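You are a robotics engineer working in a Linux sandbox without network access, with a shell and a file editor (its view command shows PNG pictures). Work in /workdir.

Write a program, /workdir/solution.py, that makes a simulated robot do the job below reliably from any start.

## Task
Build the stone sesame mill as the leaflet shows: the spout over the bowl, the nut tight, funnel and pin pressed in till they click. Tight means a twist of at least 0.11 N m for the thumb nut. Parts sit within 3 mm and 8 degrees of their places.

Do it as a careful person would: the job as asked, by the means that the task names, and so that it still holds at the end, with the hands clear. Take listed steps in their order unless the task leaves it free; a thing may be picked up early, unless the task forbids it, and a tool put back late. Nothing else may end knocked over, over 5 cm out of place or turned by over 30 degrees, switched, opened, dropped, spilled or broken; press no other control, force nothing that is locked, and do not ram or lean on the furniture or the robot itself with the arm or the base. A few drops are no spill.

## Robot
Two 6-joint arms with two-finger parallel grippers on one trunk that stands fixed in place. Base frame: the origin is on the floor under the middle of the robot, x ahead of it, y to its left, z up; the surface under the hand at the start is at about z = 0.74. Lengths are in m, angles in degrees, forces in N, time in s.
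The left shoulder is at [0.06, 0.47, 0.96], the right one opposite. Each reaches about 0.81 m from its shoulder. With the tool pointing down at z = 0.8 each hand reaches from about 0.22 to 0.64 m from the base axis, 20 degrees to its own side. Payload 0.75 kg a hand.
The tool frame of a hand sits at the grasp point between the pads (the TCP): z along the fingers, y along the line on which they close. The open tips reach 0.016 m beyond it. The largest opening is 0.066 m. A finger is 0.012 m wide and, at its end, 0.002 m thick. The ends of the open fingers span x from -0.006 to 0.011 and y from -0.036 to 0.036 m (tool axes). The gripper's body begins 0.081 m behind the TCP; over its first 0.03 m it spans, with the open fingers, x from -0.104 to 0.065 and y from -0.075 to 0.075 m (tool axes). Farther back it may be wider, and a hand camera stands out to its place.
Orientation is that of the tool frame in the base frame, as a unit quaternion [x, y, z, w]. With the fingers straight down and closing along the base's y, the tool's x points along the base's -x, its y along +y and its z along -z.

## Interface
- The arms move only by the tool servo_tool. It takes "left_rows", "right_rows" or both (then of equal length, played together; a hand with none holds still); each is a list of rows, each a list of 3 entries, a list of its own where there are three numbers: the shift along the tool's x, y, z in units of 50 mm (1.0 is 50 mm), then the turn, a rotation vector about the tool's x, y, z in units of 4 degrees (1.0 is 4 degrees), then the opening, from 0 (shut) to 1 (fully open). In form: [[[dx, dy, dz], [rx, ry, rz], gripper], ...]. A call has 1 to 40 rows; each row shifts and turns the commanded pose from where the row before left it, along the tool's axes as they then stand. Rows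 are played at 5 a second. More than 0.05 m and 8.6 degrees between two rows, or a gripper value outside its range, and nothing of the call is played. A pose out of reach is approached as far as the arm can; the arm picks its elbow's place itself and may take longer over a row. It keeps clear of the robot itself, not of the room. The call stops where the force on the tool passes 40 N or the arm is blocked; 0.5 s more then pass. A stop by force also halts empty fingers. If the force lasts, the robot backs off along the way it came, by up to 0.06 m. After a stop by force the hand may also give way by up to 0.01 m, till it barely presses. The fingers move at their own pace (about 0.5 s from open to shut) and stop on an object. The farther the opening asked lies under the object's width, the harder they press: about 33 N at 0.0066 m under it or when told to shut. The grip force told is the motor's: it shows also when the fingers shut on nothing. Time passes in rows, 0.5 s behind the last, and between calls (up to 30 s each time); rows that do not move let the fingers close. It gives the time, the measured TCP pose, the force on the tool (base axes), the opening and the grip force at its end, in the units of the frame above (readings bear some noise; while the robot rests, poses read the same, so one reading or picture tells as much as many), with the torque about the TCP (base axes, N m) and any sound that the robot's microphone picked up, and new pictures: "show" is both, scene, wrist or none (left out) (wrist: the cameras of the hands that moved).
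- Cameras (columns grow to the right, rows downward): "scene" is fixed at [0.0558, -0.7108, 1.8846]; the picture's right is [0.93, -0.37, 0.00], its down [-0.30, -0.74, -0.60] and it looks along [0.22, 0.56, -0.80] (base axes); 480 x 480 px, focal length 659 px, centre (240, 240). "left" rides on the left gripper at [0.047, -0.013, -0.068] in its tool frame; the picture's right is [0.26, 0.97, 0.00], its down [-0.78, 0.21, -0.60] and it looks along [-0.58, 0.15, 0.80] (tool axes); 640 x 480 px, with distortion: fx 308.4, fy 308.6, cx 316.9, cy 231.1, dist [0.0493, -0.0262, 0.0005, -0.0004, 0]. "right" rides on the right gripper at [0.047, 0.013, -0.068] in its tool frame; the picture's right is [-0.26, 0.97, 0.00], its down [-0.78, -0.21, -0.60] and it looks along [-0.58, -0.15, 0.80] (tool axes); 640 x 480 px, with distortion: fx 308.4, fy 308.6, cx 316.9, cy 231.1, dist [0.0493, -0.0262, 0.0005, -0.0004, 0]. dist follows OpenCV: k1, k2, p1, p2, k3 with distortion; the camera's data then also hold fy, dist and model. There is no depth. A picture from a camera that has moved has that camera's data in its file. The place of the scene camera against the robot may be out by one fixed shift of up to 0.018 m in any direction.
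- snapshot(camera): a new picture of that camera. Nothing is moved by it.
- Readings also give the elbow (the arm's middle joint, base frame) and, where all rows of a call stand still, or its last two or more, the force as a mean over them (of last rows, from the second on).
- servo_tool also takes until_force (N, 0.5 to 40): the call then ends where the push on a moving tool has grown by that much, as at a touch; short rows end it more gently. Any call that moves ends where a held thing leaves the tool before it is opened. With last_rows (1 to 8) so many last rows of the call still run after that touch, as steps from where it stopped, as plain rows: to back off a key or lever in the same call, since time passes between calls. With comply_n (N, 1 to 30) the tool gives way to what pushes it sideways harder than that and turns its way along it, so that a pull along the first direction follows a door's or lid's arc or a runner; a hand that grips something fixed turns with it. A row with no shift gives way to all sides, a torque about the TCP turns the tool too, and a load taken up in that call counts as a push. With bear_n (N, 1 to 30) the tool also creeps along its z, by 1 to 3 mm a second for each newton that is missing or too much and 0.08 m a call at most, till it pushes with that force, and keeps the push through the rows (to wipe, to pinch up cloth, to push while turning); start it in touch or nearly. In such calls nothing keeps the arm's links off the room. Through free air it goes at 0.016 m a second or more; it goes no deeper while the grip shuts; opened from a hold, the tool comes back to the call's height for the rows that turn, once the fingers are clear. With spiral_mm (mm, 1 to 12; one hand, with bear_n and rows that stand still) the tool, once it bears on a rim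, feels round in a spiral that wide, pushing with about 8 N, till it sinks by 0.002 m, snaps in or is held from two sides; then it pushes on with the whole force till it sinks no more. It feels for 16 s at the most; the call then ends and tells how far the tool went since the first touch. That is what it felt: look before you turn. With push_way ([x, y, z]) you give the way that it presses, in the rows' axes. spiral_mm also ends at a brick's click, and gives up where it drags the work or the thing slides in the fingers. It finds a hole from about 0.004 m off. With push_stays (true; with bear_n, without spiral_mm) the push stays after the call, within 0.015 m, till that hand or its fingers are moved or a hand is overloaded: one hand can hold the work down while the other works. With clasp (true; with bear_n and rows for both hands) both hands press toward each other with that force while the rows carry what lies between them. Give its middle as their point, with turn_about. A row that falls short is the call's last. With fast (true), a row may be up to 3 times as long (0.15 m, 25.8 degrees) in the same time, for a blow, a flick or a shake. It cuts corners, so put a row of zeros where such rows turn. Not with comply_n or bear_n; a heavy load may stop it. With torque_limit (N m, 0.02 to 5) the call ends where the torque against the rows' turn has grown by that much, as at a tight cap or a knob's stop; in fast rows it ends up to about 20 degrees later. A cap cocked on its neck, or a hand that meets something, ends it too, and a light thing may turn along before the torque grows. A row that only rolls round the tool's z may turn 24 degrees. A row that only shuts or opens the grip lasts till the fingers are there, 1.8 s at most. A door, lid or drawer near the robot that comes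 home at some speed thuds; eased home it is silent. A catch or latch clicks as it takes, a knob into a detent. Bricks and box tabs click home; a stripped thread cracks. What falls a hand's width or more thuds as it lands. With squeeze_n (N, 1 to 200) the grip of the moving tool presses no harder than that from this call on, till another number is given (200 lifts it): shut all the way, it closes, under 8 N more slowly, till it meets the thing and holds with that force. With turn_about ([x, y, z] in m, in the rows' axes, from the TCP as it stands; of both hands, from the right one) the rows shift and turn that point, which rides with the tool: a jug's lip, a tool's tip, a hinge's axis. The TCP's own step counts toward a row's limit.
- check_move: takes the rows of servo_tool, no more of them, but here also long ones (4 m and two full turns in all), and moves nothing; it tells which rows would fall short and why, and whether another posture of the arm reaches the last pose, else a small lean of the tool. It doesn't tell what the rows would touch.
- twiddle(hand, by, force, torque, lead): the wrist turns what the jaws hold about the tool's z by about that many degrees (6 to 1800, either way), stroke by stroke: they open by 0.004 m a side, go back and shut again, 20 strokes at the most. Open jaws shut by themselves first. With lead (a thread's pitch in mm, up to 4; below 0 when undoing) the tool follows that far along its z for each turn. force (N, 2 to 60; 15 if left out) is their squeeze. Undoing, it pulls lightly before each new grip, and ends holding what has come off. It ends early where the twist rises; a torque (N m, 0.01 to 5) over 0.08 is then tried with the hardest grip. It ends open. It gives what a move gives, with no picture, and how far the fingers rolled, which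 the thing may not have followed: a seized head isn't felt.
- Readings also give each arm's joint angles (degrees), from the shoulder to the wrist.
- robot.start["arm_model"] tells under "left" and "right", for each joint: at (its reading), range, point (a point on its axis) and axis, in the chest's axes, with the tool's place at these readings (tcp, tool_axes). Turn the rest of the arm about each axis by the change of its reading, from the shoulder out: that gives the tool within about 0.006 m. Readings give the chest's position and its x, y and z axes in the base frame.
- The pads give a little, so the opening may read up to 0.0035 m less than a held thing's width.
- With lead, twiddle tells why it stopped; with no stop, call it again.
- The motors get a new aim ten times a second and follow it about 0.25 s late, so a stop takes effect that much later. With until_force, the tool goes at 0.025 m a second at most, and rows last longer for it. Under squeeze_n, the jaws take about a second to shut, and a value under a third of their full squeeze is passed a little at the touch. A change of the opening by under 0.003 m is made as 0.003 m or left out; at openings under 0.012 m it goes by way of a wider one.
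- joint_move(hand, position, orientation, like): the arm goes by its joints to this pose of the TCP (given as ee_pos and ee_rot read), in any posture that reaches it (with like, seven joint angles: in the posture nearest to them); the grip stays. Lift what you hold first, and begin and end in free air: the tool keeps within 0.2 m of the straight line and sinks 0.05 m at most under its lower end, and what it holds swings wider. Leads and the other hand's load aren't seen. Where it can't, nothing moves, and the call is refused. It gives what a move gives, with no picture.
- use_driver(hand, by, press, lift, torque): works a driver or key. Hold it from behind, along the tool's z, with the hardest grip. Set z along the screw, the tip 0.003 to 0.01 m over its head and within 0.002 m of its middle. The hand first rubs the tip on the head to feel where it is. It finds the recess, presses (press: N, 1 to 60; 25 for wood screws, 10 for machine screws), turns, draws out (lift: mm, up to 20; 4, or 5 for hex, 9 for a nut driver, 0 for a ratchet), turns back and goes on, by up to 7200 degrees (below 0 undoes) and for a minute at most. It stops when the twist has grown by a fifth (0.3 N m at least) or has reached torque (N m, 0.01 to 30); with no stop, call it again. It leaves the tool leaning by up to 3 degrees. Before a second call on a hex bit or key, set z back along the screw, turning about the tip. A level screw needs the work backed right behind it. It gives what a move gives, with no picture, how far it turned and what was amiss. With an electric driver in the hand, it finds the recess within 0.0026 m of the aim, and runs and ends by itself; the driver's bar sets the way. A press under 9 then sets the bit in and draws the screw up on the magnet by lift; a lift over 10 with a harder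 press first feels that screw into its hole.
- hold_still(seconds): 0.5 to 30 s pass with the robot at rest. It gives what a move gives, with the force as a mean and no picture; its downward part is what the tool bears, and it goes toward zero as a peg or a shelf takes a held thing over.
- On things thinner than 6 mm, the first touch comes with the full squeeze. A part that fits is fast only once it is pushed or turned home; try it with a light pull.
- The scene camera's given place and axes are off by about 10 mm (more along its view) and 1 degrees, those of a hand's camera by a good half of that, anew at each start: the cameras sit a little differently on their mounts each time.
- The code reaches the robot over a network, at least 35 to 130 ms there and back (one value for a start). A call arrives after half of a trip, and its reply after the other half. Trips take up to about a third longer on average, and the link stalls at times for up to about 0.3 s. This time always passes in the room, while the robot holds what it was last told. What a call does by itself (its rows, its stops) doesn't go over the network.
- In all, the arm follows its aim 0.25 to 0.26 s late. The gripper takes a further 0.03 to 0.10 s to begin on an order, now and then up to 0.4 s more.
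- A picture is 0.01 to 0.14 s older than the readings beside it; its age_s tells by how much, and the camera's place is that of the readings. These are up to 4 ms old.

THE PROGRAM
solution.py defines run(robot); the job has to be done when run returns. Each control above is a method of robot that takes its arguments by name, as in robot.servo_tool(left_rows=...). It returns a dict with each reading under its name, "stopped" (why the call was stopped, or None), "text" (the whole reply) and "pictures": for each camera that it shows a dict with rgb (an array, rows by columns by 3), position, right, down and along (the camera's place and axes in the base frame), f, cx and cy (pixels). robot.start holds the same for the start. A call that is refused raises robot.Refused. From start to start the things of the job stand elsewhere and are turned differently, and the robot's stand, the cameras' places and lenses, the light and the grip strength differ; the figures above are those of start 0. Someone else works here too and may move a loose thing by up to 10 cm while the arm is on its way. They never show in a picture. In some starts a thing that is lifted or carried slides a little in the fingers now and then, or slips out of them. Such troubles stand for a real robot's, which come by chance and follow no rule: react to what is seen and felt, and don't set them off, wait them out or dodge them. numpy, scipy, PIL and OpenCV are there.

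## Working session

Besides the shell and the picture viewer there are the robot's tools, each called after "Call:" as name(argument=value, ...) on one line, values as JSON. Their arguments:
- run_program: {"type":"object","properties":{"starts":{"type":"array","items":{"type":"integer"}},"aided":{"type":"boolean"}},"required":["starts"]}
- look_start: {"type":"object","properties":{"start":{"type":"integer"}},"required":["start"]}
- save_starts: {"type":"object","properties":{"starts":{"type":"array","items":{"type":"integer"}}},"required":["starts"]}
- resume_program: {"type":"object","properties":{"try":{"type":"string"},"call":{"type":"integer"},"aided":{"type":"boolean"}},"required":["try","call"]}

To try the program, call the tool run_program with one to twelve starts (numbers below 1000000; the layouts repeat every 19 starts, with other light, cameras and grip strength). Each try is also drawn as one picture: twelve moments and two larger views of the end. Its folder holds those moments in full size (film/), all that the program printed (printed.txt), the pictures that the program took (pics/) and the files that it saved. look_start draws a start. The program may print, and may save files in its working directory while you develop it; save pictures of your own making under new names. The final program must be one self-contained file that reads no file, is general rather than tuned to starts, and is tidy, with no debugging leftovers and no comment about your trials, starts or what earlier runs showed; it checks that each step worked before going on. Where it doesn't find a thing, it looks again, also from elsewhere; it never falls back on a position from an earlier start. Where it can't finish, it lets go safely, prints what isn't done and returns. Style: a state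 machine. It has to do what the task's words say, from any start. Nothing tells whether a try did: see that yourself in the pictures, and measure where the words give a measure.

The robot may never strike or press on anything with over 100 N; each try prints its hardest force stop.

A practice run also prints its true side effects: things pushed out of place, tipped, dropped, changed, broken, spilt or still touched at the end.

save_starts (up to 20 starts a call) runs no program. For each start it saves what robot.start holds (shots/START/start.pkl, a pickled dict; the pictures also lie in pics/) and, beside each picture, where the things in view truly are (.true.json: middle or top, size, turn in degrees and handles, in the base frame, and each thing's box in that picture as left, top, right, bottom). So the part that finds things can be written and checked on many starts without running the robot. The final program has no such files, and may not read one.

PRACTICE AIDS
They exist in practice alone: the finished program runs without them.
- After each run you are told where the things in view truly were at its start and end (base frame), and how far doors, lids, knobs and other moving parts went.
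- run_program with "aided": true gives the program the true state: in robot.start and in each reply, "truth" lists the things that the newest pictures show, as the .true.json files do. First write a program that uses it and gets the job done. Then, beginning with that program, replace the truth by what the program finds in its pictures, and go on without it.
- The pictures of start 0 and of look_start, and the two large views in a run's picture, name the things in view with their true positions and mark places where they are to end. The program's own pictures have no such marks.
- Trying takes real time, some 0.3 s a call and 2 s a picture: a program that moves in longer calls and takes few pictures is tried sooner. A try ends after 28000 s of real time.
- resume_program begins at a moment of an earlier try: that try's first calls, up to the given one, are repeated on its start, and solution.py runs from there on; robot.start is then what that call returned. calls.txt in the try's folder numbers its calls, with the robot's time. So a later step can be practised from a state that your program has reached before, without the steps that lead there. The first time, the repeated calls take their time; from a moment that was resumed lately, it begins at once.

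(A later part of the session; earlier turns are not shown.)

```bash
cd /workdir; cat src/80_build.py
```

```text
# ---------------------------------------------------------------- the job

@dataclass(frozen=True)
class Seat:
    """Where a part belongs: on which thing and how far along that one's x and z. From `entry` above that place
    it slides on, and its opening catches within `play`; from `ready` above it, it can be let go (all in mm)."""
    on: Kind
    x: float
    z: float
    entry: float
    play: float
    ready: float = 3.5


# In the leaflet's order. The base's x, and the runner's once it is on, point toward the bowl.
SEATS = {
    bowl: Seat(base, 110, 22, 5, 1.8),
    pan: Seat(base, 0, 66, 106, 3.5),
    bed: Seat(base, 0, 80, 92, 3.5),
    runner: Seat(base, 0, 104, 68, 3.2),
    collar: Seat(runner, 0, 42, 26, 3.0),
    nut: Seat(runner, 0, 55.3, 13.4, 1.8, 10),
    funnel: Seat(runner, -36, 16.3, 12, 1.8, 8.5),
    pin: Seat(runner, 36, 16.1, 13.5, 1.8, 10.5),
    grip: Seat(pin, 0, 16, 40, 2.2),
}
RIDERS = (funnel, pin, grip)
# By how much the runner may seem to be turned once each of these parts is on.
SLACK = {runner: 1.6, pin: 2.5, grip: 3.5}
THREAD_PITCH = 1.25 * MM
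TIGHT = 0.11  # N m
PUSHES = (4, 8, 11, 14, 17, 20, 23, 26)  # N
PATIENCE = 7  # troubles with one part before it is given up
SPOUT_TRUST = 1.0  # how much the place where the spout should be is favoured
CEILING = 1.01  # a hand that backs off rises no higher
LIFTING_REACH = 0.61  # how far from its shoulder an arm lifts a stone
# Where to try in turn, in units of a seat's play: along the hand camera's line of sight and across it.
PROBES = [(0, 0), (0, 0), (1, 0), (-1, 0), (0, 1), (0, -1), (2, 0), (-2, 0), (1, 1), (-1, -1), (1, -1), (-1, 1), (0, 0)]


class State(Enum):
    SURVEY = auto()
    FIND_MILL = auto()
    CHOOSE = auto()
    LOCATE = auto()
    PLAN = auto()
    AIM = auto()
    PICK = auto()
    CARRY = auto()
    STEER = auto()
    ENTER = auto()
    LOWER = auto()
    PUSH = auto()
    PRESS = auto()
    RELEASE = auto()
    ALIGN = auto()
    TIGHTEN = auto()
    VERIFY = auto()
    RECOVER = auto()
    FINISH = auto()


class Builder(Worker):
    """The state machine. Each state is the method of its name and returns the next state."""

    def __init__(self, robot):
        super().__init__(robot)
        self.robot, self.built, self.shut_in, self.mill_moved = robot, [], list(SEATS), False
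        self.kind, self.move, self.arm = None, None, self.arms[0]
        self.alignments, self.after_aligning = 0, State.VERIFY
        self.clicks_before, self.tight_at, self.detours = 0, None, Counter()

    def run(self, state=State.SURVEY):
        """Pictures that show too little can make a reckoning fail outright; that is a trouble like any other."""
        while state is not None:
            plog(state.name, self.kind.name if self.kind else '', 'n', self.robot.n, 't %.0f' % (time.time() - T0))  # DEV
            checkpoint(self, state)  # DEV
            try:
                state = getattr(self, state.name.lower())()
            except (Trouble, self.robot.Refused, ValueError, LookupError, cv2.error) as trouble:
                plog('TROUBLE', trouble if isinstance(trouble, Trouble) else 'BUG ' + __import__('traceback').format_exc())  # DEV
                print(f"Trouble in step {state.name} ({self.kind.name if self.kind else 'table'}): {trouble}")
                self.troubles[self.kind] += 1
                self.mill_moved |= state in (State.ALIGN, State.TIGHTEN, State.PRESS, State.VERIFY)
                state = None if state is State.FINISH else State.RECOVER

    # ---- helpers

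    def clicks(self):
        return sum(arm.clicks for arm in self.arms)

    def clicked(self):
        """Whether the part is one that clicks in, and has done so since it was picked up."""
        return self.kind in PRESSES and self.clicks() > self.clicks_before

    def seat(self, kind):
        seat = SEATS[kind]
        carrier = self.scene.poses[seat.on] if seat.on in [base] + self.built else self.seat(seat.on)
        return carrier @ upright([seat.x * MM, 0, seat.z * MM])

    def foresight(self, kind):
        """A planner for the scene as it will be when a part's turn has come."""
        scene = self.scene
        for part in itertools.takewhile(lambda part: part is not kind, SEATS):
            scene = scene.supposing(part, self.seat(part))
        return Planner(self.arms, scene)

    def gets_shut_in(self, kind):
        """Whether the growing mill would keep the hands from a part that they can still take."""
        if kind not in self.scene.poses or self.troubles[kind] > PATIENCE / 2:
            return False
        pose = self.scene.poses[kind]
        now, later = (planner.options(kind, pose).max() for planner in (self.planner, self.foresight(kind)))
        return later < min(now - 0.3, 2.0) and now > 0

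    def turned_by(self, kind):
        """How far a part is turned about the vertical from the way it belongs."""
        return wrapped(bearing(self.seat(kind).R.T @ self.scene.poses[kind].R[:, 0]), kind.period)

    def spout_astray(self):
        return self.kind is pan and abs(self.turned_by(pan)) > 45

    def askew(self, slack):
        """Whether the runner needs turning, and a hand can do that."""
        turned = abs(self.turned_by(runner)) > slack + 0.15 * self.alignments
        return turned and self.alignments < 14 and self.planner.stroke(runner) is not None

    def shift_mill(self, kind, pose):
        """Puts one piece of the mill at a pose in the scene, and with it the rest. The runner turns by itself."""
        poses = self.scene.poses
        change, shift = pose @ poses[kind].inverse(), pose.p - poses[kind].p
        for piece in [base] + self.built:
            rides = kind is base or (kind is runner and piece in RIDERS)
            poses[piece] = change @ poses[piece] if rides else poses[piece].moved(shift)
        poses[kind] = pose

    def find_base(self, views):
        """Finds the base in pictures of the whole table; returns close ones of it."""
        self.scene.poses.setdefault(base, upright([0, 0, 0]))
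        poses = Finder(views, {}).find(base, self.scene.table)
        if not poses:
            raise Trouble("the base isn't found")
        self.shift_mill(base, poses[0])
        spindle, wishes = poses[0].place([0, 0, 0.11]), [(-35, 15), (0, 32), (35, 15)]
        return [view for arm in self.arms[::-1] for view in self.look(arm, spindle, 0.19, wishes)]

    def watch_mill(self):
        """Makes sure that the idle hand's camera shows the base in its place; the other arm may hide much of it."""
        fit = self.refit(base, [self.partner(self.arm).snapshot()], freedom(3, 1, 0.2, 2))
        self.mill_moved = not convincing(fit, -0.03 - 0.05 * self.troubles[self.kind])
        if self.mill_moved:
            raise Trouble("the base isn't where it was")

    def holding(self):
        return self.move is not None and self.move.held is not None and self.move.arm.width > 4 * MM

    def held_fast(self):
        """Whether the part in the fingers is on its seat and has clicked in or keeps the hand from rising."""
        seated = np.linalg.norm((self.arm.pose @ self.move.held).p - self.seat(self.kind).p) < 8 * MM
        return seated and (self.clicked() or self.arm.adrift or self.arm.lag[2] < -0.012)

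    def swivelled(self):
        """Measures how the part lies in the fingers, unless they hide it; tells whether it has turned much in them."""
        move, taken = self.move, self.move.taken
        if not self.holding():
            raise Trouble(f"the {self.kind.name} has left the fingers")
        view = move.arm.snapshot()
        fit, slid = fit_in_hand(self.kind, taken, view)
        plog('   in hand sup %.2f/%.2f' % (fit.support, slid.support), (taken.p * 1e3).round(1), 'moved', ((fit.pose.p - taken.p) * 1e3).round(1), turn_of(fit.pose.R @ taken.R.T).round(1), 'wide', ((slid.pose.p - taken.p) * 1e3).round(1), turn_of(slid.pose.R @ taken.R.T).round(1), 'w %.1f' % (move.arm.width * 1e3), 'n', fit.count, slid.count)  # DEV
        if slid.evidence > max(fit.support + 0.08, 0.3):
            move.taken, fit = slid.pose, slid
        KEEP.append((self.kind, view.tool @ fit.pose, [view]))  # DEV
        move.held = fit.pose
        if move.to_seat and fit.count and not convincing(fit, 0.06):
            raise Trouble(f"the {self.kind.name} has slid in the fingers")
        return angle_between(fit.pose.axis, taken.axis) > 12

    def tipped(self):
        """Whether the held part has come to lean, as it does when one side of its foot is held up."""
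        view = self.arm.snapshot()
        self.move.held = self.move.taken = fit_in_hand(self.kind, self.move.held, view)[1].pose
        return angle_between((view.tool @ self.move.held).axis, UP) > 2.4

    def drawn_in(self, tool):
        """Slides a stone that lies too far off to be lifted toward the shoulder; gives the tool's pose after that."""
        pose = self.scene.poses[self.kind]
        way = (SHOULDER[self.arm.side] - pose.p) * [1, 1, 0]
        too_far = self.kind in (bed, runner) and np.linalg.norm(way) > LIFTING_REACH
        if too_far and self.scene.hover(self.kind, pose) < 5 * MM:
            tool = tool.moved(way - LIFTING_REACH * unit(way))
            self.arm.glide(tool.moved(0.014 * UP), step=0.004)
        return tool

    def height(self):
        """How far the held part is above its goal."""
        return ((self.move.arm.pose @ self.move.held).p - self.move.goal.p)[2]

    def above(self, height):
        """The tool pose that holds the part so far above its goal."""
        way = self.move.goal.axis if self.move.to_seat else UP
        return self.move.goal.moved(height * way) @ self.move.held.inverse()

    def wiggle(self, height):
        """Rocks the part about its axis and round a small circle while leading it down to a height."""
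        move, postures = self.move, []
        for phase in np.linspace(0, 2 * np.pi, 25):
            shift = about_z(np.degrees(3 * phase)) @ [1.5 * MM * np.sin(phase / 2), 0, height]
            part = move.goal @ upright(shift, 4 * np.sin(2 * phase))
            postures.append(move.arm.joints_for(part @ move.held.inverse()))
        move.arm.follow(postures)

    def reach_for(self, kind, arm, grasp, hold):
        """Brings the open fingers to a part where it sits on the mill. If it shows badly, the runner is gone by."""
        pose, self.arm, arm.opening = self.scene.poses[kind], arm, hold.opening
        self.travel(arm, arm.joints_for((pose @ grasp).moved(0.04 * UP)))
        views = [arm.snapshot()]
        for seen in (kind, runner):
            fit = self.refit(seen, views, freedom(1, 1.5, 0.1, 0.1), 2)
            if seen is not pin and fit.count > 20:
                break
        if not convincing(fit):
            raise Trouble(f"the {seen.name} isn't where it was")
        self.scene.poses[kind] = pose.moved(fit.pose.p - self.scene.poses[seen].p)
        arm.come_down(self.scene.poses[kind] @ grasp, (1.2 if hold.plunge else 1.8) * MM)

    def push_down(self, tool, depth, stray):
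        """Pushes down from a tool pose harder and harder, till it clicks or the tool has sunk or strayed too far."""
        arm, sag = self.arm, self.arm.sag
        for push in PUSHES:
            gone, force = arm.pose.p - tool.p, arm.reply[arm.side + "_force"][2]
            if self.clicked() or -gone[2] > depth or np.hypot(*gone[:2]) > stray or force > 31:
                break
            sways = [about_z(phase) @ [1.5 * MM, 0, 0] for phase in range(0, 360, 45) if push > 16] + [np.zeros(3)]
            arm.follow([arm.joints_for(tool.moved(sway + min(gone[2], 0) * UP)) for sway in sways], push=push, rest=2)
            arm.sag = arm.sag - 0.6 * (arm.q - arm.goal) * WRIST
            st(arm, 'push %d sunk %.1f' % (push, -gone[2] * 1e3))  # DEV
        arm.sag = sag

    def let_go(self, rise=0.04):
        self.arm.load = 0.0
        if not self.arm.opening:
            self.arm.grip(self.arm.width + 0.0123)
        self.arm.glide(self.arm.pose.moved(rise * UP), rest=0)

    def get_clear(self):
        """Opens and raises the hand if it is shut or close to something."""
        arm = self.arm
        if not arm.opening or self.scene.clearance(arm.tool_at([arm.q]), hand_cloud(arm.width))[0] < 0.015:
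            self.let_go()

    def securing(self):
        """The state that follows once the part is on its seat."""
        if self.kind is nut and not self.tight_at:
            return State.TIGHTEN
        return State.PRESS if self.kind in PRESSES and not self.clicked() else State.VERIFY

    def fit_on_seat(self, views, heights):
        """Fits the part at these heights over its seat. The pin may lean there while it is loose."""
        kind, seat = self.kind, self.seat(self.kind)
        leans = [np.eye(3)] + [turn(about_z(heading) @ [11, 0, 0]) for heading in range(0, 360, 60) if kind is pin]
        starts = [seat.turned(lean, seat.p + 2 * MM * UP).moved(height * UP) for height in heights for lean in leans]
        spread, others = freedom(1.5, 3, 3 if kind is pin else 2, 2), self.others(kind, seat)
        fit = max((fit_shape(kind.shape, start, in_room(views), spread, others) for start in starts),
                  key=lambda fit: fit.support)
        plog('   on seat sup %.2f' % fit.support, ((fit.pose.p - seat.p) * 1e3).round(1), 'tilt %.1f' % angle_between(fit.pose.axis, UP))  # DEV
        KEEP.append((kind, fit.pose, views))  # DEV
        return fit

    def fit_in_place(self, kind, views):
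        """Fits a part where it belongs. One that rides on the runner tells how far the runner is turned."""
        poses, carrier = self.scene.poses, SEATS[kind].on
        if kind in (bowl, funnel, pin):
            self.shift_mill(carrier, self.refit(carrier, views, freedom(1.5, 1.5, 0.2, 0.5)).pose)
            poses[kind] = self.seat(kind)
        spread, seat = freedom(2 if kind is pin else 1.5, 3, 3 if kind in (bowl, grip) else 1.5, 3), self.seat(kind)
        guesses = [seat.turned(about_z(angle), poses[runner].p) for angle in (-7, 7) if kind in RIDERS]
        fit = max((self.refit(kind, views, spread, 2, guess) for guess in [poses[kind]] + guesses),
                  key=lambda fit: fit.support)
        if kind in RIDERS and convincing(fit):
            angle = bearing(middle_of(kind, fit.pose) - poses[runner].p) - bearing(seat.p - poses[runner].p)
            self.shift_mill(runner, poses[runner].spun(angle))
            poses[kind] = self.seat(kind)
        return fit

    def inspect_seat(self):
        """The part's pose if it is on its seat or has got stuck above it, else None."""
        kind, seat, entry = self.kind, self.seat(self.kind), SEATS[self.kind].entry * MM
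        views = self.close_ups = self.look_at(self.arm, kind, seat.moved(0.3 * entry * UP), 20)
        fit = self.fit_on_seat(views, np.arange(0, entry, 6 * MM))
        if not convincing(fit, self.doubt(kind)):
            return None
        if kind.period:
            return oriented(kind, fit.pose, in_room(views), self.others(kind, seat), SPOUT_TRUST)
< truncated lines 294-389 >
...  target = (kind, move.goal) if kind is bowl else (carrier, self.scene.poses[carrier])
        spread = freedom(2, 1, 1.5 if carrier is pin else 0.2, 4 if carrier is runner else 1)
        fit = self.refit(carrier, self.look_at(move.arm, *target, 18), spread, 2)
        if not convincing(fit):
            self.mill_moved = True
            raise Trouble(f"the {carrier.name} isn't where it was")
        self.shift_mill(carrier, fit.pose)
        move.goal = self.seat(kind) @ spin
        plog('   runner turned by %.1f' % self.turned_by(runner)) if carrier is runner else None  # DEV
        if kind in PRESSES and not self.troubles[kind] and self.askew(2.3):
            self.after_aligning = State.PLAN
            return State.ALIGN
        return State.PICK

    def pick(self):
        kind, move, hold = self.kind, self.move, HOLDS[self.kind]
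        arm, pose = move.arm, self.scene.poses[kind]
        rise, arm.opening = self.planner.rise(kind, pose), hold.opening
        self.travel(arm, arm.joints_for((pose @ move.grasp).moved((rise + 0.012) * UP)))
        self.watch_mill()
        arm.glide((pose @ move.grasp).moved(0.032 * UP))
        arm.learn(0.55)
        view = arm.snapshot()
        fit = self.refit(kind, [view], freedom(1.5, 0.7, 0.5, 1))
        shift = np.linalg.norm(fit.pose.p - pose.p)
        if not convincing(fit, 0.7 * self.doubt(kind)) or shift > 4 * MM:
            raise Trouble(f"the {kind.name} isn't where it was")
        views = [view] + [seen for seen in self.close_ups if seen.arm is arm and shift < 2 * MM]
        tool = self.refit(kind, views, freedom(1.5, 0.7, 0.5, 2)).pose @ move.grasp
        arm.come_down(tool, 1.8 * MM)
        view = arm.snapshot()
        taken = view.tool.inverse() @ self.refit(kind, [view] + views, freedom(1.5, 0.7, 0.5, 2)).pose
        arm.grip(0.0, hold.squeeze)
        st(arm, 'shut')  # DEV
        if not max(hold.width - 8 * MM, 4 * MM) < arm.width < hold.width + 4 * MM:
            raise Trouble(f"the fingers missed the {kind.name}")
        move.held = move.taken = taken.moved([0, -taken.place(move.grasp.p * UP)[1], 0])
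        arm.load, self.clicks_before = hold.weight, self.clicks()
        arm.glide(self.drawn_in(tool).moved(rise * UP), rest=2)
        return State.STEER if self.swivelled() else State.CARRY

    def carry(self):
        """Brings the part over its goal."""
        kind, arm = self.kind, self.move.arm
        rise = self.planner.rise(kind, self.move.goal) + 0.008
        self.travel(arm, arm.joints_for(self.above(rise)), kind, self.move.held)
        st(arm, 'over')  # DEV
        if self.swivelled():
            return State.STEER
        if not self.move.to_seat:
            return State.LOWER
        self.watch_mill()
        return State.ENTER

    def steer(self):
        """Fits the end of the move to the way in which the part has come to lie in the fingers."""
        self.troubles[self.kind] += 1
        tool = self.planner.leaving(self.kind, self.arm, self.move.held, self.move.goal)
        if tool is None or self.troubles[self.kind] > PATIENCE:
            raise Trouble(f"the {self.kind.name} has swivelled in the fingers")
        self.move.goal = tool @ self.move.held
        return State.CARRY

    def enter(self):
        """Feels for the seat's opening, a little to one side after another, till the part slides on.
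        The bowl's seat is too shallow to be felt for sure; so in the end the bowl is put down anyway, and looked at."""
        kind, move, arm = self.kind, self.move, self.move.arm
        entry, play, goal = SEATS[kind].entry * MM, SEATS[kind].play * MM, move.goal
        sight = about_z(bearing(goal.p - (arm.pose @ arm.camera_mount()).p))
        for count, (along, across) in enumerate(PROBES, 1):
            move.goal = goal.moved(sight @ [along * play, across * play, 0])
            arm.come_down(self.above(entry + 5 * MM), 0.7 * play)
            arm.glide(self.above(entry - (8 + arm.load) * MM), step=0.003, push=1.5)
            slid_on = not (kind is bowl and self.tipped()) and self.height() < entry - 3.8 * MM
            st(arm, 'probe %d %d h %.1f tilt %.1f truth %s' % (along, across, self.height() * 1e3, angle_between((arm.pose @ move.held).axis, UP), TRUTH.get(TN[kind], {}).get('centre')))  # DEV
            if slid_on or (kind is bowl and count == len(PROBES)):
                return State.RELEASE if kind in (bowl, nut) else State.LOWER
            arm.glide(self.above(entry + 0.03))
            move.goal = goal
            if self.swivelled():
                return State.STEER
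        raise Trouble(f"the {kind.name} doesn't go on")

    def lower(self):
        """Leads the part down till it rests, rocking it where it catches. A push on the grip would slant the pin."""
        arm, stuck = self.move.arm, 0
        ready = (SEATS[self.kind].ready if self.move.to_seat else Seat.ready) * MM
        lowest = -1 * MM if self.kind is grip and self.move.to_seat else ready - 0.0085
        while self.height() > (ready - 0.5 * MM if stuck else 1 * MM) and stuck < 3:
            before = self.height()
            if stuck and self.move.to_seat:
                self.wiggle(max(before - 0.016, ready - 0.0115))
            else:
                arm.glide(self.above(max(before - 0.022, lowest)), step=0.004)
            stuck = stuck + 1 if before - self.height() < 2 * MM else 0
            st(arm, 'h %.1f stuck %d' % (self.height() * 1e3, stuck))  # DEV
        return State.PUSH if self.kind is pin and self.move.to_seat else State.RELEASE

    def push(self):
        """Let go, the pin would stand loose; so it is pushed home at once, as far as the fingers hold on it."""
        self.push_down(self.above(self.height()), self.height() + 2 * MM, 3.3 * MM)
        st(self.arm, 'pushed h %.1f' % (self.height() * 1e3))  # DEV
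        return State.RELEASE

    def release(self):
        kind, move, arm = self.kind, self.move, self.move.arm
        place = Pose(self.seat(kind).p, move.goal.R) if move.to_seat else move.goal
        self.scene.poses[kind] = place.moved(max(self.height(), 0) * UP)
        arm.load = 0.0
        arm.relax(self.above(self.height() - 1 * MM))
        st(arm, 'eased')  # DEV
        move.held = None
        self.let_go(self.planner.rise(kind, move.goal))
        if move.to_seat:
            return self.securing()
        self.detours[kind] += 1
        if self.detours[kind] > PATIENCE:
            raise Trouble(f"the {kind.name} gets no nearer to its place")
        return State.CHOOSE

    def align(self):
        """Turns the runner by its boss toward where the hole for the pin faces the bowl."""
        self.alignments += 1
        pose, (arm, run) = self.scene.poses[runner], self.planner.stroke(runner)
        span = max(10 * (len(run.p) - 1), 5)
        angle = np.clip(self.turned_by(runner), -span, span)
        grasp = run[round((span - angle) / 20)]
        self.reach_for(runner, arm, grasp, HOLDS[runner])
        arm.grip(0.0, 20)
        arc = [self.scene.poses[runner].spun(-part) for part in np.linspace(0, angle, int(abs(angle) / 5) + 2)]
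        arm.follow([arm.joints_for(step @ grasp) for step in arc], twist=-0.1 * np.sign(angle), rest=2)
        st(arm, 'aligned by %.1f' % angle)  # DEV
        self.scene.poses[runner] = pose
        self.shift_mill(runner, Pose(pose.p, arc[-1].R))
        self.let_go()
        return self.after_aligning

    def press(self):
        """Sets a stiff arm on the part, holds it upright and pushes till it clicks."""
        kind, hold = self.kind, PRESSES[self.kind]
        band = hold.spots[0][0] * MM * UP * (kind is pin)
        self.scene.poses[kind] = Pose(self.scene.poses[kind].place(band) - band, self.seat(kind).R)
        arm, grasp = self.planner.pressing(kind)
        plog('   pressing', arm.side, 'lean %.0f' % angle_between(grasp.axis, -UP), arm.joints_for(self.scene.poses[self.kind] @ grasp).round(0))  # DEV
        self.reach_for(kind, arm, grasp, hold)
        tool = self.scene.poses[kind] @ grasp
        if hold.squeeze:
            arm.grip(0.0, hold.squeeze)
            if arm.width < 0.5 * hold.width:
                raise Trouble(f"the fingers missed the {kind.name}")
            fit = self.fit_on_seat([arm.snapshot()], [7 * MM])
            if convincing(fit, SMALL_DOUBT):
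                tool = arm.pose.turned(swing(fit.pose.axis, UP), fit.pose.place(4 * MM * UP))
        tool = tool.moved(-hold.plunge * UP)
        arm.glide(tool, step=0.002)
        self.push_down(tool, 0.012, 5.5 * MM)
        arm.relax(arm.pose)
        self.let_go()
        if not self.clicked():
            raise Trouble(f"the {kind.name} doesn't click")
        return State.VERIFY

    def tighten(self):
        """Runs the nut down stroke by stroke till, firmly held, it has twice borne well over the twist asked for.

        The twist is what the hand reads beyond its friction at the same point of a free stroke; the first is made
        with open fingers. Their squeeze is raised only as far as needed, so that they slip before the mill turns along.
        """
        arm, run = self.planner.stroke(nut) or (None, None)
        if arm is None:
            raise Trouble("no hand can turn the thumb nut")
        self.reach_for(nut, arm, run[0], HOLDS[nut])
        plog('   stroke', arm.side, len(run.p))  # DEV
        pose, floor, step = self.scene.poses[nut], self.seat(nut).p[2], THREAD_PITCH / len(HEADINGS)
        friction, stalls, squeeze, due = defaultdict(list), [0.0, 0.0], 0.0, pose.p[2] + 1.5 * MM
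        while squeeze < 50:
            height, postures, stalled = min(pose.p[2], due) - floor, list(arm.joints_for(pose @ run)), False
            twists = []  # DEV
            for reached in range(2, len(postures), 2):
                arm.follow(postures[reached - 1:reached + 1], push=1.5)
                reading = arm.reply[arm.side + "_moment"][2]
                friction[reached] += [reading] * int(not squeeze or height > 3 * MM)
                twist = reading - np.median(friction[reached])
                twists.append(round(float(twist), 2))  # DEV
                if twist > 0.08 and height <= 3 * MM:
                    stalls, stalled = sorted(stalls + [twist * (squeeze > 14)]), True
                    break
            st(arm, 'stroke h %.2f %s squeeze %.0f grip %s yaw %s' % (height * 1e3, twists, squeeze, arm.reply[arm.side + '_finger_force'], TRUTH.get('thumb nut', {}).get('yaw')))  # DEV
            if stalls[-2] > (1.6 if squeeze < 28 else 1.15) * TIGHT:
                self.tight_at = stalls[-2]
                self.let_go()
                return State.VERIFY
            sunk = step * reached * (squeeze and not stalled)
            pose, due = pose.moved(-sunk * UP * (pose.p[2] > floor)), due - max(sunk, step * len(postures) / 2)
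            arm.grip(HOLDS[nut].opening)
            arm.follow(list(arm.joints_for(pose @ run))[reached::-1], rest=2)
            arm.learn(0.4)
            self.scene.poses[nut] = pose
            seen = self.refit(nut, [arm.snapshot()], freedom(0.6, 1.2, 0.1, 0.1))
            if not convincing(seen):
                raise Trouble("the thumb nut isn't on the spindle")
            pose = pose.moved(0.4 * (seen.pose.p - pose.p) * UP)
            squeeze = 8 if height > 5.5 * MM else max(11, squeeze * (1.17 if stalled or height < 1 * MM else 1))
            arm.grip(0.0, squeeze)
        raise Trouble("the thumb nut doesn't come tight")

    def verify(self):
        """Looks whether the part sits in its place. The runner's turn is told by its marks, later by the funnel,
        which cannot lean as the pin can."""
        kind, poses, seat = self.kind, self.scene.poses, self.seat(self.kind)
        poses[kind] = Pose(seat.p, poses[kind].R) if kind is runner else seat
        views = self.look_at(self.arm, kind, seat, 25)
        fit, seat = self.fit_in_place(kind, views), self.seat(kind)
        truth_rel(self, [kind, runner] if kind in (nut, funnel, pin, grip) else [kind])  # DEV
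        if not convincing(fit):
            raise Trouble(f"the {kind.name} isn't seen in its place")
        if kind in (pan, runner):
            seen = oriented(kind, fit.pose, in_room(views), self.others(kind, seat), SPOUT_TRUST)
            poses[kind] = seat.spun(bearing(seat.R.T @ seen.R[:, 0]))
        shift, tilt = np.linalg.norm(fit.pose.p - seat.p), angle_between(fit.pose.axis, seat.axis)
        if shift > 3.6 * MM or tilt > (2.2 if kind is bowl else 7) or self.spout_astray():
            raise Trouble(f"the {kind.name} isn't in its place")
        if kind in (pin, grip):
            self.fit_in_place(funnel, self.look_at(self.arm, funnel, poses[funnel], 25))
            poses[kind] = self.seat(kind)
        plog('   turned by %.1f' % self.turned_by(pan if kind is pan else runner)) if kind in (pan, runner) + RIDERS else None  # DEV
        if kind in SLACK and self.askew(SLACK[kind]):
            self.after_aligning = State.VERIFY
            return State.ALIGN
        self.built.append(kind)
        return State.CHOOSE

    def recover(self):
        """Gets the hand clear after a trouble, putting down what it holds, and takes the step up again."""
        kind, move, arm = self.kind, self.move, self.arm
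        if kind is None or self.troubles[kind] > PATIENCE + 4:
            return State.FINISH if self.troubles[kind] > PATIENCE else State.SURVEY
        if self.holding() and not self.held_fast():
            rise = min(self.planner.rise(kind, arm.pose @ move.held), CEILING - arm.pose.p[2])
            arm.glide(arm.pose.moved(max(rise, 0) * UP))
            return State.RECOVER if self.held_fast() else self.put_aside()
        if move is not None and move.held is not None:
            lost, move.held = arm.pose @ move.held, None
            self.scene.poses[kind] = lost.moved(-self.scene.hover(kind, lost) * UP)
            arm.relax(arm.pose)
        self.get_clear()
        return State.CHOOSE

    def finish(self):
        """Sets down whatever is still held, gets the hands clear and tells what is left undone."""
        missing = [kind.name for kind in SEATS if kind not in self.built]
        if runner in self.built and abs(self.turned_by(runner)) > 6:
            missing.append("turning the runner stone's hole for the pin toward the bowl")
        if missing:
            print(f"Not done: {', '.join(missing)}.")
        else:
            print(f"The mill is built. The thumb nut bore {self.tight_at:.2f} N m; funnel and pin clicked.")
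        if self.holding():
            drop = self.scene.hover(self.kind, self.arm.pose @ self.move.held)
            with suppress(Stopped):
                self.arm.glide(self.arm.pose.moved(-drop * UP), until_force=15)
        with suppress(Stopped):
            self.get_clear()
        for arm in self.arms * 3:
            with suppress(Stopped):
                self.park(arm)
        truth_rel(self, list(SEATS))  # DEV
```

```bash
cd /workdir; sed -n 290,392p src/80_build.py
```

```text
        if not convincing(fit, self.doubt(kind)):
            return None
        if kind.period:
            return oriented(kind, fit.pose, in_room(views), self.others(kind, seat), SPOUT_TRUST)
        return squared(kind, fit.pose)

    def put_aside(self):
        """Changes the move to end where the part was taken or on free ground, but not where it has just failed.
        If the part lies too badly in the fingers to be set down upright, the hand goes down as it was meant to."""
        kind, move, origin = self.kind, self.move, self.scene.poses[self.kind]
        places = [origin] if self.scene.hover(kind, origin) < 5 * MM else []
        places += self.planner.stopovers(kind, [self.arm])
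        places = [place for place in places if move.to_seat or np.linalg.norm(place.p - move.goal.p) > 0.03]
        for held, place in itertools.product((move.held, move.grasp.inverse()), places):
            tool = self.planner.leaving(kind, self.arm, held, place)
            if tool is not None:
                goal = tool @ move.held
                self.move = replace(move, goal=goal.moved(max(-self.scene.hover(kind, goal), 0) * UP), to_seat=False)
                return State.CARRY
        raise Trouble(f"the {kind.name} can't be put down")

    # ---- states

    def survey(self):
        """Calibrates the arms from pictures of the table and finds the things on it."""
        for arm in self.arms:
            arm.errors = np.zeros_like(arm.errors)
        scene, views = self.scene, self.overview()
        calibrate(self.arms, views, 10)
        miss, _ = calibrate(self.arms, views, 0.7)
        if miss > 0.6:
            raise Trouble("the pictures don't agree with each other")
        for arm in self.arms:
            arm.cast = colour_cast([view for view in views if view.arm is arm])
        scene.map_table(Mosaic(views, TABLE_TOP, CELL))
        close = self.find_base(views)
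        _, marks = calibrate(self.arms, views + close, 0.7)
        self.shift_mill(base, self.refit(base, close, freedom(2, 2, 0.3, 1), 2).pose)
        dumpviews('survey.pkl', self.arms, views + close, points=marks)  # DEV
        if not all(convincing(self.refit(base, [view], freedom(1, 1, 0.2, 0.5))) for view in close):
            raise Trouble("the base isn't where it was")
        scene.map_clutter(marks)
        finder = Finder(views, {})
        for kind in FIXED[1:] + LOOSE:
            finder.boards = scene.boards
            for pose in finder.find(kind, scene.room_for(kind))[:1]:
                scene.poses[kind] = squared(kind, pose)
            plog('   find', kind.name, finder.log, TRUTH.get(TN.get(kind), {}).get('centre'))  # DEV
        return State.CHOOSE

    def find_mill(self):
        """Looks for the base anew. Found just where it was, it may be largely hidden."""
        last, close = self.scene.poses[base], self.find_base(self.overview())
        fit = self.refit(base, close, freedom(2, 1, 0.2, 1), 2)
        if not convincing(fit, -0.1 * (np.linalg.norm(fit.pose.p - last.p) < 3 * MM)):
            self.shift_mill(base, last)
            raise Trouble("the base isn't found")
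        self.shift_mill(base, fit.pose)
        self.mill_moved = False
        return State.CHOOSE

    def choose(self):
        """Goes by the leaflet's order, but first takes out of the way what would get shut in."""
        self.shut_in = [kind for kind in self.shut_in if self.gets_shut_in(kind)]
        self.kind, self.move = next((kind for kind in self.shut_in + list(SEATS) if kind not in self.built), None), None
        if self.kind is None or self.troubles[self.kind] > PATIENCE:
            return State.FINISH
        return State.FIND_MILL if self.mill_moved else State.LOCATE

    def locate(self):
        """Finds out just how the part lies, wherever it has got to."""
        kind, last, seat, pose = self.kind, self.scene.poses.get(self.kind), self.seat(self.kind), None
        if last is None or np.hypot(*(last.p - seat.p)[:2]) < 0.02:
            pose = self.inspect_seat()
        on_seat, pose = pose is not None, pose or self.search(kind, self.move and self.move.arm)
        if pose is None:
            self.mill_moved = True
            raise Trouble(f"the {kind.name} isn't found")
        self.scene.poses[kind] = pose
        down = on_seat and ((pose.p - seat.p)[2] < SEATS[kind].ready * MM or self.clicked())
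        return self.securing() if down and kind is not bowl and not self.spout_astray() else State.PLAN

    def plan(self):
        """Chooses arm and grasp. An arm grasps best what it has seen itself."""
        self.planner.whim = 0.1 * self.troubles[self.kind]
        later = self.foresight(self.kind) if self.kind in self.shut_in else None
        again, self.move = self.move is not None, self.planner.move(self.kind, self.seat(self.kind), later)
        if self.move is None:
            raise Trouble(f"no grasp takes the {self.kind.name} to its place")
        plog('   move %.1f' % self.move.worth, self.move.arm.side, self.move.to_seat, 'lean %.0f' % angle_between(self.move.grasp.axis, -UP), (self.move.grasp.p * 1e3).round(1))  # DEV
        self.arm = self.move.arm
        if self.close_ups[0].arm is not self.arm and not again:
            return State.LOCATE
        return State.AIM if self.move.to_seat else State.PICK

    def aim(self):
        """Measures the seat with the camera of the hand that will bring the part."""
        kind, move, carrier = self.kind, self.move, SEATS[self.kind].on
        spin = self.seat(kind).inverse() @ move.goal
        target = (kind, move.goal) if kind is bowl else (carrier, self.scene.poses[carrier])
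        spread = freedom(2, 1, 1.5 if carrier is pin else 0.2, 4 if carrier is runner else 1)
        fit = self.refit(carrier, self.look_at(move.arm, *target, 18), spread, 2)
        if not convincing(fit):
```

```bash
cd /workdir; cat src/70_work.py; cat src/20_arm.py
```

```text
# ---------------------------------------------------------------- moving about and looking

# Survey poses of the left hand: x, y, heading, lean and sideways tilt. The right hand's are their mirror images.
SURVEY = [(0.34, 0.19, -15, -20, 5), (0.37, 0.12, 65, -15, 20), (0.49, 0.07, 45, -25, 20),
          (0.51, 0.25, -80, -15, 0), (0.47, 0.52, -90, -20, -15), (0.32, 0.5, -85, -25, -10),
          (0.4, 0.55, -20, -25, 15), (0.36, 0.45, -10, -25, -20), (0.31, 0.44, 20, -15, 25)]
SURVEY_POSTURES = [inverse("left", Pose(np.array([x, y, 1.0]), leaning(heading, lean) @ turn([tilt, 0, 0])))
                   for x, y, heading, lean, tilt in SURVEY]
# An idle hand waits here, out of the way and facing the middle of the table.
PARKED = inverse("left", Pose(np.array([0.27, 0.4, 1.04]), leaning(-58, 28)))
# Small shapes find chance edges easily.
SMALL_DOUBT = 0.12


def convincing(fit, doubt=0.0):
    return fit.support > 0.22 + doubt


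def fit_in_hand(kind, taken, view):
    """Two fits of a held part in the tool's frame: as it was taken, and as it may have slid or swivelled since."""
    def fit_from(guess, slide, tip, spin, searches):
        spread = np.diag(np.r_[np.array([slide, 0.8, slide]) * MM, np.radians([0.8, tip, 0.8])])
        spread = np.c_[spread, np.r_[0, 0, 0, np.radians(spin) * guess.axis]]
        return fit_shape(kind.shape, guess, [(view, view.arm.camera_mount())], spread, (), searches)

    slid = fit_from(taken, 4, 9, 2.3, 2)
    if slid.evidence < 0.42:
        guesses = [taken.turned(about_y(angle), np.array([PAD_MIDDLE, 0, 0.012])).moved(-sink * MM * view.tool.R[2])
                   for angle in range(-75, 76, 15) for sink in ((0, 3, 6, 9) if abs(angle) < 20 else (0,))]
        slid = max([slid] + [fit_from(guess, 4, 9, 4, 2) for guess in guesses], key=lambda fit: fit.evidence)
        for spread in ((2, 3, 5), (1, 2, 3), (3, 5, 8)) * 2:
            slid = max(slid, fit_from(slid.pose, *spread, 1), key=lambda fit: fit.evidence)
    return fit_from(taken, 0.8, 1.5, 2.3, 1), slid


class Worker:
    """Moves the arms through free air and keeps the scene up to date from their cameras."""

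    def __init__(self, robot):
        self.arms = [Arm(robot, side) for side in ("left", "right")]
        self.scene = Scene()
        self.planner = Planner(self.arms, self.scene)
        self.close_ups, self.troubles, self.dead_ends = [], Counter(), []

    def doubt(self, kind):
        """How much better than large shapes a part has to fit; less so each time that it gave trouble."""
        return max(SMALL_DOUBT - 0.04 * self.troubles[kind], 0.0) * kind.small

    def partner(self, arm):
        return self.arms[1 - self.arms.index(arm)]

    def nearest(self, point):
        return min(self.arms, key=lambda arm: np.linalg.norm(SHOULDER[arm.side] - point))

    def go(self, arm, posture, kind=None, held=None):
        """Moves an arm to a posture, with a part of this kind in its fingers if one is given."""
        cloud = hand_cloud(max(arm.opening, arm.width))
        if kind:
            cloud = np.vstack([cloud, np.pad(held.place(kind.shape.points), ((0, 0), (0, 1)))])
        if arm.adrift:
            arm.anchor()
        scene, pace = self.scene.supposing(kind, None), 0.6 if kind else 1.0
        arm.follow(self.planner.route(arm, posture, cloud, scene, pace), rest=2)
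        arm.learn()

    def park(self, arm):
        if np.abs(arm.goal - PARKED * MIRROR[arm.side]).max() > 1:
            arm.opening = FULL_OPENING
            self.go(arm, PARKED * MIRROR[arm.side])

    def travel(self, arm, posture, kind=None, held=None):
        self.park(self.partner(arm))
        self.go(arm, posture, kind, held)

    def look(self, arm, target, distance, wishes):
        views, arm.opening = [], FULL_OPENING
        for tool in self.planner.vantages(arm, target, distance, wishes):
            with suppress(Stopped):
                self.travel(arm, arm.joints_for(tool))
                views.append(arm.snapshot())
        return views

    def look_at(self, arm, kind, pose, lean):
        size = max(kind.shape.extent, 0.4 * kind.shape.height) if kind in LOOSE else kind.shape.radius
        views = self.look(arm, middle_of(kind, pose), 0.11 + 1.2 * size, [(-35, lean), (35, lean)])
        return views + (self.look(arm, pose.place(SPOUT.mean((0, 1))), 0.19, [(0, 0)]) if kind is pan else [])

    def overview(self):
        views = []
        for arm, postures in zip(self.arms, (SURVEY_POSTURES, SURVEY_POSTURES[::-1])):
            arm.opening = FULL_OPENING
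            for posture in postures:
                self.travel(arm, posture * MIRROR[arm.side])
                views.append(arm.snapshot())
        return views

    def others(self, kind, pose):
        """The things that may hide part of one at this pose."""
        return [(other.shape, place) for other, place in self.scene.poses.items()
                if other is not kind and other.shape.radius and np.linalg.norm((place.p - pose.p)[:2]) < 0.15]

    def refit(self, kind, views, spread, searches=1, guess=None):
        pose = guess or self.scene.poses[kind]
        fit = fit_shape(kind.shape, pose, in_room(views), spread, self.others(kind, pose), searches)
        plog('   refit', kind.name, 'sup %.2f n %d' % (fit.support, fit.count), 'moved', ((fit.pose.p - pose.p) * 1e3).round(1), turn_of(fit.pose.R @ pose.R.T).round(1))  # DEV
        KEEP.append((kind, fit.pose, views))  # DEV
        return fit

    def inspect(self, kind, guess, arm):
        """Takes a close look at where a loose thing may be; gives its fit there and the views."""
        views = self.look_at(arm, kind, guess, 5)
        may_be_lodged = self.troubles[kind] and kind in (pan, bed, runner)
        lodgings = self.scene.lodgings(kind, middle_of(kind, guess)) if may_be_lodged else ()
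        fit = fit_resting(kind, guess, in_room(views), self.others(kind, guess), self.scene.hover, lodgings)
        plog('   inspect', kind.name, arm.side, 'sup %.2f' % fit.support, 'moved', ((middle_of(kind, fit.pose) - middle_of(kind, guess)) * 1e3).round(1), 'tilt %.0f' % angle_between(fit.pose.axis, UP), 'yaw %.1f' % bearing(fit.pose.R[:, 0]), 'flecks %.3f' % fleck_depth(fit.pose, in_room(views)) if kind is runner else '', 'hover %.1f' % (1e3 * self.scene.hover(kind, fit.pose)), middle_of(kind, fit.pose).round(4), TRUTH.get(TN[kind], {}).get('centre'), TRUTH.get(TN[kind], {}).get('yaw'))  # DEV
        KEEP.append((kind, fit.pose, views))  # DEV
        return fit, views

    def candidates(self, kind, views, allowed):
        """The likeliest poses of a loose thing in the views, other than at places already looked at in vain."""
        for spot in self.dead_ends:
            allowed = allowed & (self.scene.distances(spot) > 0.025)
        known = [pose.place(other.shape.points) for other, pose in self.scene.poses.items() if other in LOOSE]
        finder = Finder(views, self.scene.boards, known)
        poses = finder.find(kind, allowed & self.scene.room_for(kind))[:4]
        plog('   seek', kind.name, finder.log)  # DEV
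        return poses

    def leads(self, kind, last):
        """Where to look for a loose thing: where it last was, round about there, and on the whole table."""
        if last is not None:
            yield last
            spot = np.r_[middle_of(kind, last)[:2], TABLE_TOP]
            views = self.look(self.nearest(spot), spot, 0.26, [(-50, 0), (0, -15), (50, 0), (0, 20)])
            yield from self.candidates(kind, views, self.scene.distances(spot) < 0.16)
        yield from self.candidates(kind, self.overview(), self.scene.table)

    def search(self, kind, arm=None):
        """The pose of a loose thing, wherever it has got to, or None. If no fit is beyond doubt, the best has to do."""
        last, looks = self.scene.poses.pop(kind, None), [(Fit(None, 0.0, 0), [])]
        for guess in self.leads(kind, last):
            fit, views = self.inspect(kind, guess, arm if arm and guess is last else self.nearest(guess.p))
            looks.append((fit, views))
            if convincing(fit, (SMALL_DOUBT + 0.03 * min(self.troubles[kind], 3)) * kind.small):
                break
            if guess is not last and not convincing(fit, 0.04):
                self.dead_ends.append(middle_of(kind, guess))
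        fit, self.close_ups = max(looks, key=lambda look: look[0].support)
        if not convincing(fit, 0.5 * self.doubt(kind)):
            return None
        self.dead_ends = []
        return squared(kind, fit.pose)


# ---------------------------------------------------------------- one arm

FULL_OPENING = 0.066
CAMERA_PLACE = {"left": np.array([0.0475, -0.0126, -0.0678]), "right": np.array([0.0475, 0.0126, -0.0678])}
MIRROR = {"left": np.ones(6), "right": np.array([-1, 1, 1, -1, 1, -1])}
WRIST = np.array([0, 0, 0, 1, 1, 1])
STIFFNESS = np.array([43.0, 265.0, 227.0, 42.0, 37.0, 10.4])  # N m per radian
FRICTION = np.array([0.13, 0.65, 0.28, 0.12, 0.12, 0.10])  # how far a joint trails its aim


def camera_axes(picture):
    axes = np.array([picture["right"], picture["down"], picture["along"]]).T
    return Rotation.from_matrix(axes).as_matrix()


class Arm:
    """Moves one arm in true coordinates, making up for its soft joints and their friction.

    `errors` holds six joint offsets, the camera's shift (mm) and turn on its mount, and the shoulder's
    shift (mm). `q` is the joint vector read and `goal` the one wanted; `aim` is the one commanded,
    which lies beyond it by the `sag` learnt so far and by the friction on each joint's `way`.
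    """

    def __init__(self, robot, side):
        self.robot, self.side = robot, side
        self.errors, self.sag, self.way = np.zeros(15), np.zeros(6), np.zeros(6)
        self.opening, self.load, self.clicks, self.adrift, self.cast = FULL_OPENING, 0.0, 0, True, None
        self.read(robot.start)
        self.aim = self.goal = self.q
        picture, tool = robot.start["pictures"][side], forward(side, self.q)
        self.mount = Pose(CAMERA_PLACE[side], tool.R.T @ camera_axes(picture))
        self.picture_shift = picture["position"] - tool.place(self.mount.p)

    def read(self, reply):
        """The joint readings tell the tool's turn best, the tool's reading its place."""
        self.reply = reply
        angles = np.array(reply[self.side + "_joint angles"])[[0, 1, 3, 4, 5, 6]] * MIRROR[self.side] * MIRROR["right"]
        self.q = inverse(self.side, Pose(np.array(reply[self.side + "_ee_pos"]), forward(self.side, angles).R))
        self.width = reply[self.side + "_gripper_width"]
        self.clicks += bool(re.search("heard:.*(snap|click)", reply["text"]))

    def tool_at(self, q, errors=None):
        errors = self.errors if errors is None else errors
        return forward(self.side, q + errors[:6]).moved(errors[12:] * MM)

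    def camera_mount(self, errors=None):
        errors = self.errors if errors is None else errors
        return Pose(self.mount.p + errors[6:9] * MM, turn(errors[9:12]) @ self.mount.R)

    def joints_for(self, pose):
        return inverse(self.side, pose.moved(-self.errors[12:] * MM)) - self.errors[:6]

    @property
    def pose(self):
        return self.tool_at(self.q)

    @property
    def lag(self):
        """How far the tool is from where it is wanted."""
        return self.pose.p - self.tool_at(self.goal).p

    def snapshot(self):
        return View(self, self.robot.snapshot(camera=self.side)["pictures"][self.side])

    def between(self, start, end):
        """Joint vectors on the straight way in joint space, close enough together to be rows."""
        for count in itertools.count(1):
            postures = np.linspace(start, end, count + 1)
            if row_shares(forward(self.side, postures)).max() < 1:
                return list(postures[1:])

    def send(self, aims, **options):
        poses = [forward(self.side, q) for q in [self.aim] + aims]
        steps = [a.inverse() @ b for a, b in zip(poses, poses[1:])]
        rows = [[(s.p / 0.05).tolist(), (turn_of(s.R) / 4).tolist(), self.opening / FULL_OPENING] for s in steps]
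        self.read(self.robot.servo_tool(**{self.side + "_rows": rows}, **options))
        self.aim = self.q if self.reply["stopped"] else aims[-1]

    def play(self, aims, **options):
        """Sends joint aims as rows. Where they lead out of reach, the arm goes back the way it came."""
        aims = [q for start, end in zip([self.aim] + aims, aims) for q in self.between(start, end)]
        for first in range(0, len(aims), 40):
            start, batch = self.aim, aims[first:first + 40]
            self.send(batch, **options)
            reason = self.reply["stopped"]
            if not reason and "out of reach" in self.reply["text"]:
                reason = "out of reach"
                self.send(batch[-2::-1] + [start])
            if reason:
                self.goal, self.adrift = self.q, True
                self.learn(1.0)
                raise Stopped(f"the {self.side} arm was stopped: {reason}")

    def give(self, q, push=0.0, twist=0.0):
        """How far the joints yield as the tool bears its load, pushes down (N) and twists about the vertical (N m)."""
        return np.degrees(jacobian(self.side, q) @ [0, 0, self.load - push, 0, 0, twist] / STIFFNESS)

    def follow(self, postures, rest=1, push=0.0, twist=0.0, **options):
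        """Leads the joints through the postures, then rests for some rows."""
        aims, last = [], self.goal
        for q in postures:
            moving = np.abs(q - last) > 0.035
            self.way, last = np.where(moving, np.sign(q - last), self.way), np.where(moving, q, last)
            aims.append(q + self.sag + self.way * FRICTION + self.give(q, push, twist))
        self.goal = postures[-1]
        self.play(aims + aims[-1:] * rest, **options)

    def learn(self, share=0.8):
        """Takes a share of what the joints miss their goal by as sag; only true in free air."""
        self.sag += share * (self.aim - self.q - self.way * FRICTION - self.give(self.goal) - self.sag)

    def glide(self, pose, step=0.008, **options):
        """Moves the tool on a straight line."""
        start = self.tool_at(self.goal)
        count = int(max(np.linalg.norm(pose.p - start.p) / step, np.linalg.norm(turn_of(pose.R @ start.R.T)) / 4)) + 1
        self.follow([self.joints_for(start.toward(pose, (k + 1) / count)) for k in range(count)], **options)

    def relax(self, pose):
        """Aims at a pose close to the present one without reversing the joints' friction."""
        self.goal = self.joints_for(pose)
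        self.follow([self.goal])

    def come_down(self, pose, tolerance):
        """Lowers the tool to a pose in free air. Joints at rest stick, so the aim is corrected on the way."""
        for attempt in range(4):
            if attempt:
                self.glide(pose.moved(0.026 * UP), rest=0)
            for height in (0.014, 0.0):
                self.glide(pose.moved(height * UP), step=0.004)
                self.learn(0.55)
                st(self, 'down %.0f' % (height * 1e3))  # DEV
            aside, under = np.hypot(*self.lag[:2]), abs(self.lag[2])
            if aside < tolerance * (1 + attempt / 4) and under < (1.5 + attempt / 2 + self.load) * MM:
                return

    def grip(self, opening, squeeze=200.0):
        self.opening = float(np.clip(opening, 0.0, FULL_OPENING))
        self.play([self.aim] * 4, squeeze_n=squeeze)

    def anchor(self):
        """Makes the commanded pose known again after a stop has changed it."""
        pose, self.adrift = forward(self.side, self.aim), False
        with suppress(self.robot.Refused):
            self.read(self.robot.joint_move(hand=self.side, position=pose.p.tolist(),
                                            orientation=Rotation.from_matrix(pose.R).as_quat().tolist()))
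            self.sag = np.zeros(6)
```

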